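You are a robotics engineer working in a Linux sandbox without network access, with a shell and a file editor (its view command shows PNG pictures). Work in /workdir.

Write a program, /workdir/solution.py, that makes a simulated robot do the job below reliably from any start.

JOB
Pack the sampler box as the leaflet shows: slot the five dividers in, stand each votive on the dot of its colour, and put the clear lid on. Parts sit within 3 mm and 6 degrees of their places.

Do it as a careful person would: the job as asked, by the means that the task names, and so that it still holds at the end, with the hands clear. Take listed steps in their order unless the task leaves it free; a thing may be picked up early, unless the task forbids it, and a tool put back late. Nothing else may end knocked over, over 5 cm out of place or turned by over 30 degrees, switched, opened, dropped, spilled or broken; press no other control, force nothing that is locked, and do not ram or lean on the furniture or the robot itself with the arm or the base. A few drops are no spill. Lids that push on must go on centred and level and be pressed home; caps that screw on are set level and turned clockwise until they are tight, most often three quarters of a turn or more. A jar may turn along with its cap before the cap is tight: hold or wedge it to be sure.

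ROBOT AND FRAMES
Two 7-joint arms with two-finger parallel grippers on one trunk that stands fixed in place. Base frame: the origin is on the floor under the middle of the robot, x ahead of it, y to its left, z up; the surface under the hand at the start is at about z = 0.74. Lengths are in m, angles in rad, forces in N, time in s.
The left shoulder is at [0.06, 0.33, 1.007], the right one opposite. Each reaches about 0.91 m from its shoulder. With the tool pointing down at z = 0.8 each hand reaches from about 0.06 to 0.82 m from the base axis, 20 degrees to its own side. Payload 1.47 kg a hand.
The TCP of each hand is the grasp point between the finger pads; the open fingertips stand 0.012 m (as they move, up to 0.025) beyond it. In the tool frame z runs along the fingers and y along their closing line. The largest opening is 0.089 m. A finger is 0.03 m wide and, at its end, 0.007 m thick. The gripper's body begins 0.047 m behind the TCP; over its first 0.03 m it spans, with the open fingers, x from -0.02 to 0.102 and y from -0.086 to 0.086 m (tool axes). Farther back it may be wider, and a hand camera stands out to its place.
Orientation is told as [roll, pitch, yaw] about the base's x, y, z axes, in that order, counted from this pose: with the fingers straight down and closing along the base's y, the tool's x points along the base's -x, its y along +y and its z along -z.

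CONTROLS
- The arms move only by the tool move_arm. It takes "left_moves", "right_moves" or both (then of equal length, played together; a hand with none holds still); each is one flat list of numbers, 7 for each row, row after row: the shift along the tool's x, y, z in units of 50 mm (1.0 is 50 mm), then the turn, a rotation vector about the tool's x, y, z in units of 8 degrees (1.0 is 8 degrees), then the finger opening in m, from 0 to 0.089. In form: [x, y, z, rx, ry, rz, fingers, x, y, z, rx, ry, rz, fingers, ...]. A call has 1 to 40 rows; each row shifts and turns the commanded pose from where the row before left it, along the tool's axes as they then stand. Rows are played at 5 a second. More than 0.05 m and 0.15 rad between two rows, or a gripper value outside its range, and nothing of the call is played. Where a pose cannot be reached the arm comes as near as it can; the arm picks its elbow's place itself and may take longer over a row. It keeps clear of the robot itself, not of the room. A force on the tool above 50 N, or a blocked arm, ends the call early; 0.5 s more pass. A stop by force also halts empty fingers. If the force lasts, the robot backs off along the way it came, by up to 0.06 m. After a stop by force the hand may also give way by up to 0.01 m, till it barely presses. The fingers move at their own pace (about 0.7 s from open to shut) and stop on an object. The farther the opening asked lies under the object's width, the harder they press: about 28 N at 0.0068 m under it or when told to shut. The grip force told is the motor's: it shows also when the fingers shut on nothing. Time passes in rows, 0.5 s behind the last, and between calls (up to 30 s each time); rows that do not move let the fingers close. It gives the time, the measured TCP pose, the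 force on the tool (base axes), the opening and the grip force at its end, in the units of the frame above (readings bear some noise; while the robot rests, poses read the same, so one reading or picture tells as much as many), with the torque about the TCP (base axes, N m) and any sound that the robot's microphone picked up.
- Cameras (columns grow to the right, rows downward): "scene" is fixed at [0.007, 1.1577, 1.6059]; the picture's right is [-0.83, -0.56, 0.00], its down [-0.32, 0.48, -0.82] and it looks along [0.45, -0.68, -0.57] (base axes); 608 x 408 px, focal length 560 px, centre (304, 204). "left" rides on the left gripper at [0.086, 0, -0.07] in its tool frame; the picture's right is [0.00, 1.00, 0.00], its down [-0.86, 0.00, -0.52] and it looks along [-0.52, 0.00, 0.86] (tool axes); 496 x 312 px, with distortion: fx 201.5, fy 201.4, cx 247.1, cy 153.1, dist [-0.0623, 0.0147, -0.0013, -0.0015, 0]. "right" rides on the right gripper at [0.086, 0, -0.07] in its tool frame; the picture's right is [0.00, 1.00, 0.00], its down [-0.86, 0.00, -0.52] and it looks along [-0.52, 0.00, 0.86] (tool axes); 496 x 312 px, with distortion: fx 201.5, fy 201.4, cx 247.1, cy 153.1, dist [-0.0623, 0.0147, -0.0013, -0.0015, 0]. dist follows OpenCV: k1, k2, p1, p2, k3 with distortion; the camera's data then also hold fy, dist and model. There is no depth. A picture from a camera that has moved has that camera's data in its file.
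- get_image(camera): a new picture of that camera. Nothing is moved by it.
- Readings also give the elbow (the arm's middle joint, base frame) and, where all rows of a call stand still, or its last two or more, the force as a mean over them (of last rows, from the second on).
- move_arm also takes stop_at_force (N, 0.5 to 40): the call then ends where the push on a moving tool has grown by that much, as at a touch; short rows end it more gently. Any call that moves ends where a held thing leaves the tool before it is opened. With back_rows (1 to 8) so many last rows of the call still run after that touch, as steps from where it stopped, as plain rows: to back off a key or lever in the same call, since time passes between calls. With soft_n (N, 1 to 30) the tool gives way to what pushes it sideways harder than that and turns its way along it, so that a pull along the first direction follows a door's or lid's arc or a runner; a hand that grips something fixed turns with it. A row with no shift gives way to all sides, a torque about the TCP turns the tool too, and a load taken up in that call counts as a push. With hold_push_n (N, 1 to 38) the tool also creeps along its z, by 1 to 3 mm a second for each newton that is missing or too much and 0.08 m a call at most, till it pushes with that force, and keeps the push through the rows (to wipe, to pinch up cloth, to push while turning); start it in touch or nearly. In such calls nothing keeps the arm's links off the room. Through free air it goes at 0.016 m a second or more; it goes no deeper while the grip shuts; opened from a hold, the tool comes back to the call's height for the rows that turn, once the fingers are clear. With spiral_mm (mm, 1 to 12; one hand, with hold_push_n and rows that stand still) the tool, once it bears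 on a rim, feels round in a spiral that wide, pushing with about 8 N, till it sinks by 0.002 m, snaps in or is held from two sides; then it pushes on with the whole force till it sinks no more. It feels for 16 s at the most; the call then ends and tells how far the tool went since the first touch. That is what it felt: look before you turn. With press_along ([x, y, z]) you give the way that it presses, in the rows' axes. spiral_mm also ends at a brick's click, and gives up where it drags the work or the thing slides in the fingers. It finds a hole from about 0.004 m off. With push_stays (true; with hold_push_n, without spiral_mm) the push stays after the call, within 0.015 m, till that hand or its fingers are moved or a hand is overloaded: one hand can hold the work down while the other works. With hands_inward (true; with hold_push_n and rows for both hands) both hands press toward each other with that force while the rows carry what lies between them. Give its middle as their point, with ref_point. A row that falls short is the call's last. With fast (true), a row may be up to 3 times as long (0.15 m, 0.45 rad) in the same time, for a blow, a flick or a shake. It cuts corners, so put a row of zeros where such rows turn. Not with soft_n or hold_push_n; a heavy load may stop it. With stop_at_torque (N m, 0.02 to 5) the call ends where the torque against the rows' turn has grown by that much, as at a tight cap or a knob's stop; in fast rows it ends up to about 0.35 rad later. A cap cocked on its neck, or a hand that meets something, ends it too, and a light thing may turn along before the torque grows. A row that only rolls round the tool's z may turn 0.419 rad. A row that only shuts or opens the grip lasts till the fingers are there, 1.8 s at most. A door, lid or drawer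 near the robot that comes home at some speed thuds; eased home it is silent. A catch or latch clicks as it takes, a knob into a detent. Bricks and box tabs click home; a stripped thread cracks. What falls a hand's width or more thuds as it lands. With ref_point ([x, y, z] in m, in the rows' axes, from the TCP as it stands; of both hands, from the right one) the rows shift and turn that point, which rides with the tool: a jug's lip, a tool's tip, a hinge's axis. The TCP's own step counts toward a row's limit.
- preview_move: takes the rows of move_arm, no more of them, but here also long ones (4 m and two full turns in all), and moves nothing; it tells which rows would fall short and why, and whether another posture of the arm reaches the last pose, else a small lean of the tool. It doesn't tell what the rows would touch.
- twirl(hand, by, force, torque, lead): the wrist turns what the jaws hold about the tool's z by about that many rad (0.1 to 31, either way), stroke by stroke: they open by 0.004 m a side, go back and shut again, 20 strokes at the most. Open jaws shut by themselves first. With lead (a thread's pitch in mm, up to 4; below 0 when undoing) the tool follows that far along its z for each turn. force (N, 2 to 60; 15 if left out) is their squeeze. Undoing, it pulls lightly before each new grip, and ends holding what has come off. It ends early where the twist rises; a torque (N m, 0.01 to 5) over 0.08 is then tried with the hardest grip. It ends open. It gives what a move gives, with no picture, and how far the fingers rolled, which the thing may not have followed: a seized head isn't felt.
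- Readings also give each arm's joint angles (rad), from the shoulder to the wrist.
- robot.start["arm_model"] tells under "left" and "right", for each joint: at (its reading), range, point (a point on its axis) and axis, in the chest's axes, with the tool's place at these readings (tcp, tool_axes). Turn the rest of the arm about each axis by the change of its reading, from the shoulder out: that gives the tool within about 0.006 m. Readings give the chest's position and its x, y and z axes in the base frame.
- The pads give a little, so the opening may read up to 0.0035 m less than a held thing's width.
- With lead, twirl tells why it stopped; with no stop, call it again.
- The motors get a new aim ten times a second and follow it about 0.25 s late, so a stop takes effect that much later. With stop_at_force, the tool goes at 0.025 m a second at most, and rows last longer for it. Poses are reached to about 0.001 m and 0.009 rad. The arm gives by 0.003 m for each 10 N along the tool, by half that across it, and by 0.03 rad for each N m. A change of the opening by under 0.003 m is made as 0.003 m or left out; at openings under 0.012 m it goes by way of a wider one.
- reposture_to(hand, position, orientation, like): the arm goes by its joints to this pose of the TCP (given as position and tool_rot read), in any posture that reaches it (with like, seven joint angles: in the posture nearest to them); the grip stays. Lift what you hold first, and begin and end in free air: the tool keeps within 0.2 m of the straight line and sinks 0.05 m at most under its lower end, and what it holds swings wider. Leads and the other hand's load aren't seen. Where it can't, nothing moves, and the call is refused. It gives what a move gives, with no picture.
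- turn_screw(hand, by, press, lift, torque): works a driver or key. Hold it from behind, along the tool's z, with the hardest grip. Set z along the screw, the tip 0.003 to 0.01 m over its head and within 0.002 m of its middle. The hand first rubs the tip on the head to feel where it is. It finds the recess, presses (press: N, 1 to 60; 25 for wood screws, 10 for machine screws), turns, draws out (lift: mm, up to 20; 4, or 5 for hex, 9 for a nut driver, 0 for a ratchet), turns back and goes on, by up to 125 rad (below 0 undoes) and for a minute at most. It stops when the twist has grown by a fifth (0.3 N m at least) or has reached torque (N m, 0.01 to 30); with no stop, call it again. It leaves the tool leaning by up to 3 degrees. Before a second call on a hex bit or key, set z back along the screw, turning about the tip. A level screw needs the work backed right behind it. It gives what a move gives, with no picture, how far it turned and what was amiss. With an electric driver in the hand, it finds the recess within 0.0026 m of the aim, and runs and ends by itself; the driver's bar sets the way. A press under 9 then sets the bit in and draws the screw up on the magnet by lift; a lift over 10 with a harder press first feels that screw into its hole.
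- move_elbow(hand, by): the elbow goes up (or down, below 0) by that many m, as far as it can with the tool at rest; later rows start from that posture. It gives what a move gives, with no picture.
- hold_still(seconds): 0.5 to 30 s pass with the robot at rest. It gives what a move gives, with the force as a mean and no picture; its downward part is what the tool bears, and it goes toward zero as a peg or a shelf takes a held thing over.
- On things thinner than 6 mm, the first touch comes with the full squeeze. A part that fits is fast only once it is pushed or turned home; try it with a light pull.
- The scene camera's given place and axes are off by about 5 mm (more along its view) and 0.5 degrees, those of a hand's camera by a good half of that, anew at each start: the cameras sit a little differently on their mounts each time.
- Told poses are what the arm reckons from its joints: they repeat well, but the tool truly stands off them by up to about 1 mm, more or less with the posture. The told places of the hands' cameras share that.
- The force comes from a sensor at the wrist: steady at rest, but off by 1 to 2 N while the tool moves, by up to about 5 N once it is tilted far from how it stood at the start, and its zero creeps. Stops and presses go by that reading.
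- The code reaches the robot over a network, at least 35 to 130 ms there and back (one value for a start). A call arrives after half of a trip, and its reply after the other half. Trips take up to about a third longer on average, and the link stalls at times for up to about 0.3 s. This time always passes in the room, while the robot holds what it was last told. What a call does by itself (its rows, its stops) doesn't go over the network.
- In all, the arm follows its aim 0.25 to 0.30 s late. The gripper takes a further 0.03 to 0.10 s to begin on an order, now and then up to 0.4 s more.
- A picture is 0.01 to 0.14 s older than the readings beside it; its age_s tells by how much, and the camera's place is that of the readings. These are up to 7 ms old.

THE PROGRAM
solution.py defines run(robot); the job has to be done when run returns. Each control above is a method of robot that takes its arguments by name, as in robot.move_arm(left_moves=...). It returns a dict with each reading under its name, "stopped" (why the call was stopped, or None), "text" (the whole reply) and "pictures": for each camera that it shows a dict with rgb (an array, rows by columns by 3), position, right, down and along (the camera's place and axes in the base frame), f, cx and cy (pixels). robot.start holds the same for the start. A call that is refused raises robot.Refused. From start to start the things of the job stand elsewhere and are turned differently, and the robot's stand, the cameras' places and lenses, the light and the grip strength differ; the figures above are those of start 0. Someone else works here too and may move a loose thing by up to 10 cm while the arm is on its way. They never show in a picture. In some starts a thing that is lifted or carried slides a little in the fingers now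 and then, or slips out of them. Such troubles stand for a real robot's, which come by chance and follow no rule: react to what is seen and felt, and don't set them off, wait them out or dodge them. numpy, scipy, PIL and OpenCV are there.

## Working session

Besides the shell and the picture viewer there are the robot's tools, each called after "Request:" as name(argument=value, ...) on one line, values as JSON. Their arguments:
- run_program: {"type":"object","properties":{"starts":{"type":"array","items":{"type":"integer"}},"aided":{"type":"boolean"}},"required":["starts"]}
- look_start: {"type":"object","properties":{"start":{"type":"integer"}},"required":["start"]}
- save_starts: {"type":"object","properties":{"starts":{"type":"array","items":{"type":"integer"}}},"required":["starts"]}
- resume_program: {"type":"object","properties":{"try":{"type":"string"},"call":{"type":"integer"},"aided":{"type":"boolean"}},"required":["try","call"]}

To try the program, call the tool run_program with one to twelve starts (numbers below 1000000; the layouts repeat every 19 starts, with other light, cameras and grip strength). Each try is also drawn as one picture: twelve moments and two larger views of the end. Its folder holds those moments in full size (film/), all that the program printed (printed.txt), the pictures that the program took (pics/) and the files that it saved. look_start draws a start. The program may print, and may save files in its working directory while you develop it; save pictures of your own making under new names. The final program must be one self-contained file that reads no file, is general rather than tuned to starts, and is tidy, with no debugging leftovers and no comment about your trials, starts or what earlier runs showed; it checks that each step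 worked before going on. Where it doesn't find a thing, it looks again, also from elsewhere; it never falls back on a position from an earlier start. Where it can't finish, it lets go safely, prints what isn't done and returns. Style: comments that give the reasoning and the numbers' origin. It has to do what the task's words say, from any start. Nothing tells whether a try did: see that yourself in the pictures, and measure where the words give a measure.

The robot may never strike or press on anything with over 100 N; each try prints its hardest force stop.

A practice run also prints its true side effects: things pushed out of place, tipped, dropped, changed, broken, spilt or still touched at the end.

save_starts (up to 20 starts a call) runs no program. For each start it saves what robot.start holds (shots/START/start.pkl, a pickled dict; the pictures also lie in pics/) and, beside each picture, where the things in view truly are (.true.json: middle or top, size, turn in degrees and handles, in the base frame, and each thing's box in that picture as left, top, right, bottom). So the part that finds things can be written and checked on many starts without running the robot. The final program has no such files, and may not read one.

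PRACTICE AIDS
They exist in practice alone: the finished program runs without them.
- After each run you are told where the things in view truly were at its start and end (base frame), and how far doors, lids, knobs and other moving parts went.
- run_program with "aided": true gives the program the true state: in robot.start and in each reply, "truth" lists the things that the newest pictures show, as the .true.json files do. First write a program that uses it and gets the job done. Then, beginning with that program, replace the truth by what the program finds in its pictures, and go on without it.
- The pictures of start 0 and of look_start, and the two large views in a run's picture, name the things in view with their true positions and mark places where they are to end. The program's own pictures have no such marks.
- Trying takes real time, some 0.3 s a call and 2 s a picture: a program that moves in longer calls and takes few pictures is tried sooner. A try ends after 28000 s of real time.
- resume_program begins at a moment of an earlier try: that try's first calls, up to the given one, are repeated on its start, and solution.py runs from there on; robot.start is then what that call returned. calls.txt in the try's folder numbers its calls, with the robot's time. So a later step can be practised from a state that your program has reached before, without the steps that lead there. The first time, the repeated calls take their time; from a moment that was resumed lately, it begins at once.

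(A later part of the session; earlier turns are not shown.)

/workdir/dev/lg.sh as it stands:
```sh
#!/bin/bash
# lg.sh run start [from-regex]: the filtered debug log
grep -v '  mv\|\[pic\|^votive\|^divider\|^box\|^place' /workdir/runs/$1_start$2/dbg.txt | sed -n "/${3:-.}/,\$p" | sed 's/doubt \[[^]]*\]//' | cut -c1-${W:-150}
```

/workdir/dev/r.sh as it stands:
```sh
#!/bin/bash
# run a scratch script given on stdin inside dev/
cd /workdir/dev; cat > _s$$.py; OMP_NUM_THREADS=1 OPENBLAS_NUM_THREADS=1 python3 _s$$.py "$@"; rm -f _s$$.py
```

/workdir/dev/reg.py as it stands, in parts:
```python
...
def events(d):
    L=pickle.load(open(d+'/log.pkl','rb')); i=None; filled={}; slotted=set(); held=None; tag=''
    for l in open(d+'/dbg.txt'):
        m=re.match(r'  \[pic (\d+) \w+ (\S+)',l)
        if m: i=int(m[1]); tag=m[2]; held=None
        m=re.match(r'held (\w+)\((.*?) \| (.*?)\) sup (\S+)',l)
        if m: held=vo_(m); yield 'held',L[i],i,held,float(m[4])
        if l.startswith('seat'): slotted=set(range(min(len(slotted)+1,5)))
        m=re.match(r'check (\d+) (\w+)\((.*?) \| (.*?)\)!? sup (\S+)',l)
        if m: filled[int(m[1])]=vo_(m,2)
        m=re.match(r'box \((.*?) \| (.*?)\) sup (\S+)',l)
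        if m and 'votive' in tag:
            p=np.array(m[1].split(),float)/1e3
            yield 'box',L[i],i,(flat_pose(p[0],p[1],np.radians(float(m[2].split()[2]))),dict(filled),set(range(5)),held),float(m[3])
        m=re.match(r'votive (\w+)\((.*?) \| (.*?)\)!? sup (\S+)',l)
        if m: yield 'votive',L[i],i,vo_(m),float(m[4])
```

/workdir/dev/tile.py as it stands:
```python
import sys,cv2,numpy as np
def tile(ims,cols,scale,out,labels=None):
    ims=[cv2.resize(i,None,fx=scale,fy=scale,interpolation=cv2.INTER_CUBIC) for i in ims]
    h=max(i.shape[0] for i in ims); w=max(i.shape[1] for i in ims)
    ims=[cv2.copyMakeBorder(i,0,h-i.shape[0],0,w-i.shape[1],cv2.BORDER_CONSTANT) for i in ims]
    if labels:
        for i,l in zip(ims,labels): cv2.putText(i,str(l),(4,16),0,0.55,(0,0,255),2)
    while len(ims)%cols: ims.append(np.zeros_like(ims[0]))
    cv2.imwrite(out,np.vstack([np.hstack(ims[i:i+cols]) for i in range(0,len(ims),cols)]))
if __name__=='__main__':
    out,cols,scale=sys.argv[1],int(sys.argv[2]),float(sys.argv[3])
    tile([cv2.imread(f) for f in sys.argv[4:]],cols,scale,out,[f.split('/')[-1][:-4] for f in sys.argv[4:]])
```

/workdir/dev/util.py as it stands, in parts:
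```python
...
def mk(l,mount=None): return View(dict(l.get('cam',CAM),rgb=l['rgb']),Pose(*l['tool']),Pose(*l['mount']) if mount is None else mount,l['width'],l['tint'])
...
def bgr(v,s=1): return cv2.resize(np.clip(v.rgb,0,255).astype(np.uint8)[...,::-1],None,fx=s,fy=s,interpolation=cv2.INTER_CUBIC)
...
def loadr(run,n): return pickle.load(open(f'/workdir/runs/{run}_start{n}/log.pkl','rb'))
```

Request:
run_program(starts=[4,7,8,9], aided=true)

```text
start 4: the program ran to its end; ended at 858 s after 362 calls; force stops 0; side effects: none; picture: runs/033_start4/film.png
truly, at the start (base frame, m): sampler box middle [0.551, 0.057, 0.757], turned 3.0 degrees; long divider middle [0.669, -0.223, 0.762], turned -90.0 degrees; long divider middle [0.638, -0.223, 0.762], turned -90.0 degrees; short divider middle [0.607, -0.223, 0.762], turned -90.0 degrees; short divider middle [0.576, -0.223, 0.762], turned -90.0 degrees; short divider middle [0.545, -0.223, 0.762], turned -90.0 degrees; votive middle [0.627, 0.37, 0.773], turned -90.0 degrees; votive middle [0.694, 0.236, 0.773], turned -90.0 degrees; votive middle [0.56, 0.303, 0.773], turned -90.0 degrees; votive middle [0.694, 0.37, 0.773], turned -90.0 degrees; votive middle [0.782, 0.27, 0.773], turned 168.0 degrees; votive middle [0.627, 0.303, 0.773], turned -90.0 degrees; votive middle [0.78, 0.35, 0.773], turned 105.0 degrees; votive middle [0.56, 0.236, 0.773], turned -90.0 degrees; votive middle [0.694, 0.303, 0.773], turned -90.0 degrees; votive middle [0.56, 0.37, 0.773], turned -90.0 degrees
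truly, at the end (base frame, m): sampler box middle [0.552, 0.057, 0.757], turned 3.0 degrees; long divider middle [0.553, 0.031, 0.761], turned 3.0 degrees; long divider middle [0.551, 0.083, 0.761], turned -177.0 degrees; short divider middle [0.604, 0.059, 0.761], turned 93.0 degrees; short divider middle [0.552, 0.057, 0.761], turned 92.0 degrees; short divider middle [0.5, 0.055, 0.761], turned 93.0 degrees; votive middle [0.627, 0.37, 0.773], turned -90.0 degrees; votive middle [0.694, 0.236, 0.773], turned -90.0 degrees; votive middle [0.56, 0.303, 0.773], turned -90.0 degrees; votive middle [0.694, 0.37, 0.773], turned -90.0 degrees; votive middle [0.782, 0.27, 0.773], turned 168.0 degrees; votive middle [0.627, 0.303, 0.773], turned -90.0 degrees; votive middle [0.78, 0.35, 0.773], turned 105.0 degrees; votive middle [0.56, 0.236, 0.773], turned -90.0 degrees; votive middle [0.694, 0.303, 0.773], turned -90.0 degrees; votive middle [0.56, 0.37, 0.773], turned -90.0 degrees
slot in divider 1: forced drop
slot in divider 1: the fingers did not find the part
slot in divider 1: forced drop
The box is packed and closed.

start 7: the program ran to its end; ended at 787 s after 349 calls; force stops 0; side effects: none; picture: runs/033_start7/film.png
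truly, at the start (base frame, m): sampler box middle [0.584, 0.034, 0.757], turned -176.0 degrees; long divider middle [0.669, -0.223, 0.762], turned -90.0 degrees; long divider middle [0.638, -0.223, 0.762], turned -90.0 degrees; short divider middle [0.607, -0.223, 0.762], turned -90.0 degrees; short divider middle [0.576, -0.223, 0.762], turned -90.0 degrees; short divider middle [0.545, -0.223, 0.762], turned -90.0 degrees; votive middle [0.626, 0.37, 0.773], turned -90.0 degrees; votive middle [0.693, 0.236, 0.773], turned -90.0 degrees; votive middle [0.559, 0.303, 0.773], turned -90.0 degrees; votive middle [0.693, 0.37, 0.773], turned -90.0 degrees; votive middle [0.818, 0.232, 0.769], turned 0.0 degrees; votive middle [0.626, 0.303, 0.773], turned -90.0 degrees; votive middle [0.793, 0.327, 0.773], turned 38.0 degrees; votive middle [0.559, 0.236, 0.773], turned -90.0 degrees; votive middle [0.693, 0.303, 0.773], turned -90.0 degrees; votive middle [0.559, 0.37, 0.773], turned -90.0 degrees
truly, at the end (base frame, m): sampler box middle [0.584, 0.035, 0.757], turned -176.0 degrees; long divider middle [0.582, 0.061, 0.761], turned 4.0 degrees; long divider middle [0.586, 0.009, 0.761], turned 4.0 degrees; short divider middle [0.585, 0.035, 0.761], turned 94.0 degrees; short divider middle [0.636, 0.039, 0.761], turned -86.0 degrees; short divider middle [0.532, 0.031, 0.761], turned 94.0 degrees; votive middle [0.626, 0.37, 0.773], turned -90.0 degrees; votive middle [0.693, 0.236, 0.773], turned -90.0 degrees; votive middle [0.559, 0.303, 0.773], turned -90.0 degrees; votive middle [0.693, 0.37, 0.773], turned -90.0 degrees; votive middle [0.818, 0.232, 0.769], turned 0.0 degrees; votive middle [0.626, 0.303, 0.773], turned -90.0 degrees; votive middle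 [0.793, 0.327, 0.773], turned 38.0 degrees; votive middle [0.559, 0.236, 0.773], turned -90.0 degrees; votive middle [0.693, 0.303, 0.773], turned -90.0 degrees; votive middle [0.559, 0.37, 0.773], turned -90.0 degrees
slot in divider 4: forced drop
slot in divider 4: forced drop
slot in divider 4: the fingers did not find the part
The box is packed and closed.

start 8: the program ran to its end; ended at 1304 s after 552 calls; force stops 0; side effects: none; picture: runs/033_start8/film.png
truly, at the start (base frame, m): sampler box middle [0.555, -0.045, 0.757], turned -79.0 degrees; long divider middle [0.619, -0.323, 0.762], turned -90.0 degrees; long divider middle [0.588, -0.323, 0.762], turned -90.0 degrees; short divider middle [0.557, -0.323, 0.762], turned -90.0 degrees; short divider middle [0.526, -0.323, 0.762], turned -90.0 degrees; short divider middle [0.495, -0.323, 0.762], turned -90.0 degrees; votive middle [0.576, 0.27, 0.773], turned -90.0 degrees; votive middle [0.646, 0.126, 0.773], turned 96.0 degrees; votive middle [0.509, 0.203, 0.773], turned -90.0 degrees; votive middle [0.643, 0.27, 0.773], turned -90.0 degrees; votive middle [0.71, 0.136, 0.773], turned -90.0 degrees; votive middle [0.576, 0.203, 0.773], turned -90.0 degrees; votive middle [0.74, 0.296, 0.773], turned -81.0 degrees; votive middle [0.509, 0.136, 0.773], turned -90.0 degrees; votive middle [0.643, 0.203, 0.773], turned -90.0 degrees; votive middle [0.509, 0.27, 0.773], turned -90.0 degrees
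truly, at the end (base frame, m): sampler box middle [0.555, -0.044, 0.757], turned -79.0 degrees; long divider middle [0.58, -0.039, 0.761], turned 101.0 degrees; long divider middle [0.529, -0.049, 0.761], turned 101.0 degrees; short divider middle [0.555, -0.044, 0.761], turned 10.0 degrees; short divider middle [0.545, 0.007, 0.761], turned 11.0 degrees; short divider middle [0.565, -0.095, 0.761], turned 10.0 degrees; votive middle [0.576, 0.27, 0.773], turned -90.0 degrees; votive middle [0.646, 0.126, 0.773], turned 96.0 degrees; votive middle [0.509, 0.203, 0.773], turned -90.0 degrees; votive middle [0.643, 0.27, 0.773], turned -90.0 degrees; votive middle [0.71, 0.136, 0.773], turned -90.0 degrees; votive middle [0.576, 0.203, 0.773], turned -90.0 degrees; votive middle [0.74, 0.296, 0.773], turned -81.0 degrees; votive middle [0.509, 0.136, 0.773], turned -90.0 degrees; votive middle [0.643, 0.203, 0.773], turned -90.0 degrees; votive middle [0.509, 0.27, 0.773], turned -90.0 degrees
slot in divider 1: forced drop
slot in divider 2: the fingers met something on the way down
slot in divider 2: the fingers met something on the way down
slot in divider 2: the fingers met something on the way down
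slot in divider 4: forced drop
The box is packed and closed.

start 9: the program ran to its end; ended at 3293 s after 1384 calls; force stops 0; side effects: none; picture: runs/033_start9/film.png
truly, at the start (base frame, m): sampler box middle [0.58, -0.055, 0.757], turned 163.0 degrees; long divider middle [0.62, -0.364, 0.762], turned -102.0 degrees; long divider middle [0.589, -0.358, 0.762], turned -102.0 degrees; short divider middle [0.559, -0.351, 0.762], turned -102.0 degrees; short divider middle [0.529, -0.345, 0.762], turned -102.0 degrees; short divider middle [0.498, -0.338, 0.762], turned -102.0 degrees; votive middle [0.577, 0.27, 0.773], turned -90.0 degrees; votive middle [0.697, 0.348, 0.765], turned 74.0 degrees; votive middle [0.51, 0.203, 0.773], turned -90.0 degrees; votive middle [0.644, 0.27, 0.773], turned -90.0 degrees; votive middle [0.711, 0.136, 0.773], turned -90.0 degrees; votive middle [0.577, 0.203, 0.773], turned -90.0 degrees; votive middle [0.858, 0.298, 0.765], turned 168.0 degrees; votive middle [0.51, 0.136, 0.773], turned -90.0 degrees; votive middle [0.644, 0.203, 0.773], turned -90.0 degrees; votive middle [0.51, 0.27, 0.773], turned -90.0 degrees
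truly, at the end (base frame, m): sampler box middle [0.58, -0.055, 0.757], turned 163.0 degrees; long divider middle [0.589, -0.03, 0.761], turned -17.0 degrees; long divider middle [0.371, -0.097, 0.754], turned 90.0 degrees; short divider middle [0.559, -0.351, 0.762], turned -102.0 degrees; short divider middle [0.528, -0.345, 0.762], turned -102.0 degrees; short divider middle [0.498, -0.338, 0.762], turned -102.0 degrees; votive middle [0.577, 0.27, 0.773], turned -90.0 degrees; votive middle [0.697, 0.348, 0.765], turned 74.0 degrees; votive middle [0.644, 0.27, 0.773], turned -90.0 degrees; votive middle [0.711, 0.136, 0.773], turned -90.0 degrees; votive middle [0.577, 0.203, 0.773], turned -90.0 degrees; votive middle [0.858, 0.298, 0.765], turned 168.0 degrees; votive middle [0.644, 0.203, 0.773], turned -90.0 degrees; votive middle [0.51, 0.27, 0.773], turned -90.0 degrees; votive middle [0.384, 0.087, 0.765], turned -153.0 degrees; votive middle [0.711, 0.203, 0.773], turned -90.0 degrees
slot in divider 1: forced drop
slot in divider 2: the divider is no longer where it was
slot in divider 2: no divider of the next length is to be seen
slot in divider 2: no divider of the next length is to be seen
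slot in divider 2: no divider of the next length is to be seen
slot in divider 2: no divider of the next length is to be seen
slot in divider 2: no divider of the next length is to be seen
slot in divider 2: no divider of the next length is to be seen
slot in divider 2: no divider of the next length is to be seen
slot in divider 2: no divider of the next length is to be seen
slot in divider 2: no divider of the next length is to be seen
slot in divider 2: no divider of the next length is to be seen
Not finished: could not slot in divider 2. Dividers in: 1 of 5; votives on their dots: 0 of 12; lid not on.
```

```bash
cd /workdir/dev; for s in 4 7 8 9; do echo "=== $s"; W=150 ./lg.sh 033 $s 'DROP' | grep  '^TRUTH\|^fallen.*sup \(0.[89]\|1\)\|^handover\|^PRINT\|^rack' | head -12; done; f=../runs/033_start9/dbg.txt; n=$(grep -n -m1 'no longer' $f | cut -d: -f1); sed -n "$((n-3)),\$p" $f | grep -v '  mv\|elbow' | head -50 | cut -c1-150; ./r.sh <<'E'
from util import *
import re
L=loadr('033',9)
t=open('/workdir/runs/033_start9/dbg.txt').read()
i=t.index("no longer where")
n=int(re.findall(r'\[pic (\d+)',t[:i])[-1])
cv2.imwrite('/workdir/v/flat.png',np.hstack([bgr(mk(L[k]),1.3) for k in (n,n+1)]))
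E
```

```text
=== 4
TRUTH 17 [('l', [0.67, -0.223, 0.762], -90.0, 5), ('l', [0.661, -0.165, 0.77], -91.0, 46)]
PRINT slot in divider 1: forced drop
fallen (662.6 -154.9 760.0 | 0.00 0.00 88.38) 0.228 (671.8 -165.6 779.9 | 47.87 -0.68 88.65) sup 0.88 n 98
handover right (663.4 -80.6 782.8 | -180.00 0.68 -91.35) (420.0 0.0 900.0 | 45.00 0.00 180.00) (417.5 8.2 908.2 | 134.63 -6.47 6.51)
PRINT slot in divider 1: the fingers did not find the part
rack (661.0 -166.4 788.1 | 0.00 -0.09 88.27) sup 0.93 n 100
TRUTH 59 [('l', [0.632, -0.128, 0.766], -95.0, 90)]
PRINT slot in divider 1: forced drop
rack (669.1 -223.3 776.0 | -0.00 -0.00 89.72) sup 1.00 n 128
fallen (633.4 -115.4 760.0 | 0.00 0.00 85.70) 0.234 (646.0 -129.5 765.0 | 91.07 -5.56 85.01) sup 0.96 n 91
handover right (637.8 -62.2 791.8 | -180.00 5.56 -94.99) (420.0 0.0 900.0 | 45.00 0.00 180.00) (417.5 8.2 908.2 | 134.63 -6.47 6.51)
rack (370.5 -70.2 768.0 | 0.00 0.00 89.73) sup 0.83 n 91
=== 7
TRUTH 30 [('s', [0.607, -0.223, 0.762], -90.0, 5), ('s', [0.59, -0.183, 0.76], -91.0, 90)]
PRINT slot in divider 4: forced drop
rack (608.2 -222.0 776.0 | 0.00 0.00 89.53) sup 1.00 n 88
TRUTH 35 [('s', [0.551, -0.211, 0.761], -94.0, 90), ('s', [0.591, -0.183, 0.76], -91.0, 90)]
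PRINT slot in divider 4: forced drop
fallen (547.4 -219.3 760.0 | 0.00 0.00 86.57) 0.159 (536.7 -209.6 761.1 | 90.76 -0.16 -94.27) sup 0.96 n 108
handover right (555.4 -147.7 781.3 | 180.00 0.16 85.73) (420.0 0.0 900.0 | 45.00 0.00 180.00) (415.5 8.2 908.2 | 134.63 -6.47 6.51)
PRINT slot in divider 4: the fingers did not find the part
fallen (600.2 -200.7 760.0 | 0.00 0.00 96.53) 0.17 (581.6 -220.5 761.3 | 91.60 0.12 -67.20) sup 0.96 n 108
handover right (570.1 -157.0 781.7 | 180.00 -0.12 112.80) (420.0 0.0 900.0 | 45.00 0.00 180.00) (415.5 8.2 908.2 | 134.63 -6.47 6.51)
rack (370.3 -68.1 768.0 | -0.00 -0.00 89.54) sup 0.94 n 64
fallen (605.3 -184.9 760.0 | 0.00 0.00 82.45) 0.147 (620.4 -187.4 759.0 | 90.21 -6.82 85.77) sup 0.96 n 108
=== 8
TRUTH 17 [('l', [0.578, -0.308, 0.761], -86.0, 90), ('s', [0.557, -0.323, 0.762], -90.0, 4)]
PRINT slot in divider 1: forced drop
rack (618.7 -322.1 776.0 | 0.02 0.28 90.28) sup 1.00 n 128
fallen (579.3 -307.9 760.0 | 0.00 0.00 96.49) 0.214 (563.6 -308.4 761.9 | 88.25 -0.08 -85.27) sup 0.97 n 97
handover right (571.2 -230.8 781.3 | 180.00 0.08 94.73) (420.0 0.0 900.0 | 45.00 0.00 180.00) (417.5 8.2 908.2 | 134.63 -6.47 6.51)
PRINT slot in divider 2: the fingers met something on the way down
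fallen (577.1 -304.2 760.0 | 0.00 0.00 94.74) 0.219 (563.8 -308.5 761.6 | 88.45 0.08 -85.40) sup 0.97 n 97
handover right (571.6 -230.9 781.3 | 180.00 -0.08 94.60) (420.0 0.0 900.0 | 45.00 0.00 180.00) (417.5 8.2 908.2 | 134.63 -6.47 6.51)
PRINT slot in divider 2: the fingers met something on the way down
fallen (578.9 -306.6 760.0 | 0.00 0.00 96.18) 0.209 (564.2 -308.6 761.8 | 88.02 -0.08 -85.64) sup 0.97 n 98
handover right (572.9 -239.0 781.0 | 180.00 0.08 94.36) (420.0 0.0 900.0 | 45.00 0.00 180.00) (417.5 8.2 908.2 | 134.63 -6.47 6.51)
PRINT slot in divider 2: the fingers met something on the way down
=== 9
TRUTH 18 [('l', [0.549, -0.327, 0.761], -102.0, 90), ('s', [0.559, -0.351, 0.762], -102.0, 4)]
PRINT slot in divider 1: forced drop
rack (619.6 -363.3 776.1 | -0.00 -0.00 78.13) sup 0.98 n 120
fallen (563.3 -278.7 760.0 | 0.00 0.00 84.74) 0.112 (535.0 -323.2 762.1 | 87.29 -0.26 -101.80) sup 1.00 n 87
handover right (566.0 -242.9 780.7 | 180.00 0.26 78.20) (420.0 0.0 900.0 | 45.00 0.00 180.00) (417.5 8.2 908.2 | 134.63 -6.47 6.51)
rack (371.1 -96.4 768.1 | -0.00 0.00 89.95) sup 0.79 n 89
PRINT slot in divider 2: the divider is no longer where it was
PRINT slot in divider 2: no divider of the next length is to be seen
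PRINT slot in divider 2: no divider of the next length is to be seen
PRINT slot in divider 2: no divider of the next length is to be seen
PRINT slot in divider 2: no divider of the next length is to be seen
PRINT slot in divider 2: no divider of the next length is to be seen
  [pic 62 right take_divider/_td/slot_divider t=435 cpu=35]
rack (371.1 -96.4 768.1 | -0.00 0.00 89.95) sup 0.79 n 89
PRINT slot in divider 2: the divider is no longer where it was
  [pic 63 right view_of/<genexpr>/wide_views t=441 cpu=36]
  [pic 64 right view_of/<genexpr>/wide_views t=448 cpu=36]
  [pic 65 right view_of/<genexpr>/note_dividers t=451 cpu=37]
  [pic 66 right view_of/<genexpr>/note_dividers t=456 cpu=37]
   stand (560.5 -350.6 776.0 | 0.00 -0.00 78.21) sup 0.98 n 172 (560.5 -350.8 776.3 | -0.00 -0.31 78.17) sup 0.98 n 172
divider 0.162 (560.5 -350.6 776.0 | 0.00 -0.00 78.21) sup 0.98 n 172
   stand (527.8 -343.9 776.0 | 0.00 -0.00 78.44) sup 0.99 n 174 (527.8 -344.0 776.7 | 0.00 -0.02 78.41) sup 1.00 n 176
divider 0.162 (527.8 -343.9 776.0 | 0.00 -0.00 78.44) sup 0.99 n 174
   stand (497.9 -337.6 776.0 | 0.00 -0.00 78.41) sup 0.98 n 173 (497.9 -337.6 775.9 | -0.00 -0.25 78.37) sup 0.99 n 174
divider 0.162 (497.9 -337.6 776.0 | 0.00 -0.00 78.41) sup 0.98 n 173
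   stand (527.8 -343.9 776.0 | 0.00 -0.00 78.44) sup 0.99 n 174 (527.8 -344.0 776.8 | 0.00 -0.04 78.41) sup 1.00 n 176
divider 0.162 (527.8 -343.9 776.0 | 0.00 -0.00 78.44) sup 0.99 n 174
   stand (497.9 -337.6 776.0 | 0.00 -0.00 78.41) sup 0.98 n 173 (497.9 -337.6 776.0 | -0.00 -0.22 78.37) sup 0.99 n 174
divider 0.162 (497.9 -337.6 776.0 | 0.00 -0.00 78.41) sup 0.98 n 173
   stand (560.5 -350.6 776.0 | 0.00 -0.00 78.22) sup 0.98 n 172 (560.5 -350.7 776.3 | 0.00 -0.24 78.19) sup 0.98 n 172
divider 0.162 (560.5 -350.6 776.0 | 0.00 -0.00 78.22) sup 0.98 n 172
  [pic 67 right view_of/<genexpr>/wide_views t=461 cpu=39]
  [pic 68 right view_of/<genexpr>/note_dividers t=465 cpu=40]
  [pic 69 right view_of/<genexpr>/note_dividers t=470 cpu=40]
   stand (560.7 -350.8 776.0 | 0.00 0.00 78.28) sup 0.99 n 174 (560.7 -350.8 776.9 | 0.00 0.33 78.28) sup 0.99 n 174
divider 0.162 (560.7 -350.8 776.0 | 0.00 0.00 78.28) sup 0.99 n 174
   stand (527.9 -344.1 776.0 | 0.00 0.00 78.49) sup 1.00 n 176 (528.1 -344.1 777.1 | 0.03 0.12 78.50) sup 1.00 n 176
divider 0.162 (527.9 -344.1 776.0 | 0.00 0.00 78.49) sup 1.00 n 176
   stand (498.1 -337.3 776.0 | 0.00 -0.00 78.27) sup 0.95 n 168 (498.8 -337.9 778.9 | 0.01 1.18 78.67) sup 0.81 n 142
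divider 0.162 (498.1 -337.3 776.0 | 0.00 -0.00 78.27) sup 0.95 n 168
   stand (527.9 -344.1 776.0 | 0.00 0.00 78.51) sup 1.00 n 176 (528.1 -344.1 777.1 | -0.06 0.15 78.52) sup 1.00 n 176
divider 0.162 (527.9 -344.1 776.0 | 0.00 0.00 78.51) sup 1.00 n 176
   stand (560.7 -350.8 776.0 | 0.00 0.00 78.29) sup 0.99 n 174 (560.7 -350.8 776.9 | -0.00 0.37 78.29) sup 0.99 n 174
divider 0.162 (560.7 -350.8 776.0 | 0.00 0.00 78.29) sup 0.99 n 174
   stand (498.1 -337.3 776.0 | 0.00 -0.00 78.27) sup 0.95 n 168 (498.9 -338.0 779.2 | -0.03 1.08 78.63) sup 0.80 n 141
divider 0.162 (498.1 -337.3 776.0 | 0.00 -0.00 78.27) sup 0.95 n 168
  [pic 70 right view_of/<genexpr>/wide_views t=475 cpu=42]
  [pic 71 right view_of/<genexpr>/note_dividers t=480 cpu=42]
  [pic 72 right view_of/<genexpr>/note_dividers t=485 cpu=42]
   stand (527.9 -343.8 776.0 | -0.00 0.00 78.43) sup 0.99 n 175 (527.9 -343.8 776.3 | 0.00 0.26 78.40) sup 1.00 n 176
divider 0.162 (527.9 -343.8 776.0 | -0.00 0.00 78.43) sup 0.99 n 175
   stand (498.0 -337.5 776.0 | 0.00 -0.00 78.27) sup 1.00 n 176 (498.0 -337.7 776.5 | -0.00 -0.45 78.19) sup 0.99 n 175
divider 0.162 (498.0 -337.5 776.0 | 0.00 -0.00 78.27) sup 1.00 n 176
   stand (560.3 -350.4 776.0 | -0.00 -0.00 78.29) sup 0.98 n 131 (560.2 -350.4 776.6 | -0.00 -0.43 78.33) sup 1.00 n 134
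divider 0.162 (560.3 -350.4 776.0 | -0.00 -0.00 78.29) sup 0.98 n 131
   stand (203.6 -299.4 776.0 | 0.00 -0.00 90.04) sup 0.20 n 52 (160.9 -295.9 742.0 | 0.01 0.86 90.99) sup 0.42 n 107
divider 0.214 (160.9 -295.9 742.0 | 0.01 0.86 90.99) sup 0.42 n 107
   stand (527.9 -343.8 776.0 | -0.00 0.00 78.43) sup 0.99 n 175 (527.9 -343.8 776.3 | -0.00 0.25 78.40) sup 1.00 n 176
divider 0.162 (527.9 -343.8 776.0 | -0.00 0.00 78.43) sup 0.99 n 175
   stand (498.0 -337.5 776.0 | 0.00 -0.00 78.27) sup 1.00 n 176 (498.0 -337.7 776.6 | -0.00 -0.47 78.19) sup 0.99 n 175
divider 0.162 (498.0 -337.5 776.0 | 0.00 -0.00 78.27) sup 1.00 n 176
  [pic 73 right view_of/<genexpr>/wide_views t=491 cpu=44]
```

View /workdir/v/flat.png

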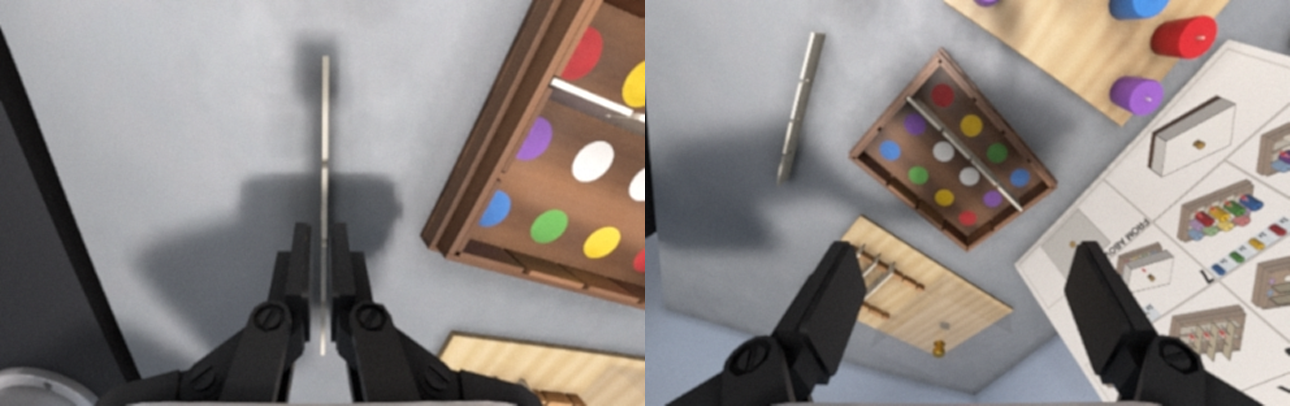

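```bash
cd /workdir/dev; wc -l parts/*.py; cat build.sh final.sh; grep -n "def \|^class " parts/70_job.py
```

```text
   224 parts/10_head.py
   241 parts/20_view.py
   222 parts/30_box.py
   168 parts/40_votive.py
   129 parts/45_lid.py
   255 parts/50_arm.py
   364 parts/60_scene.py
   621 parts/70_job.py
  2224 total
#!/bin/bash
# usage: build.sh [extra files...]  (parts + extras -> solution.py)
cd /workdir; cat dev/parts/*.py "$@" > solution.py; cat dev/parts/*.py > dev/lib.py; python3 -m py_compile solution.py
#!/bin/bash
# the parts without their debug lines -> solution.py
cd /workdir; cat dev/parts/*.py | grep -v '^ *D(' > solution.py; python3 -m py_compile solution.py; python3 dev/unused.py solution.py
2:def pinch(tilt, depth):
12:def pinch_depth(tilt, reach):
17:def votive_hold(colour, tilt, depth, beyond=0.0):
23:def divider_load(length):
34:def way_out(tool):
58:class Job(Scene):
61:    def __init__(self, robot):
69:    def close_on(self, arm, grasp, load, slack=0.003):
82:    def take(self, arm, grasp, load, clear_at, slack=0.003):
89:    def let_go(self, arm, opening, rise):
94:    def put_back(self):
102:    def recover(self):
122:    def take_divider(self, divider, length):
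125:        def grasp_at(pose):
140:    def plan_handover(self, divider, length):
169:    def stand_divider(self, length):
200:    def insert_divider(self, index):
204:        def slot():
239:    def check_divider(self, index):
255:    def slot_divider(self, index):
266:    def best_pose(self, arm, hold, votive, room):
280:    def on_dot(self, index):
283:    def opening_for(self, votive):
286:    def room_at(self, votive, opening):
291:    def set_down_poses(self, arm, hold, lying):
300:    def can_stand(self, votive):
306:    def plan_direct(self, votive, index):
321:    def plan_aside(self, votive):
339:    def choose_votive(self, index):
356:    def take_votive(self, index):
387:    def see_held_votive(self, arm):
403:    def lower(self, arm, tool):
411:    def set_votive_in(self, index):
432:    def set_votive_aside(self):
448:    def check_votive(self, views, index, guess, tolerance):
460:    def review_box(self):
472:    def stand_votive(self, index):
481:    def take_lid(self):
507:    def lid_seat(self, arm, hold):
510:    def put_lid_on(self):
547:    def take_lid_off(self):
556:    def survey(self):
561:    def next_step(self):
582:    def work(self):
601:    def leave(self):
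612:def run(robot):
```

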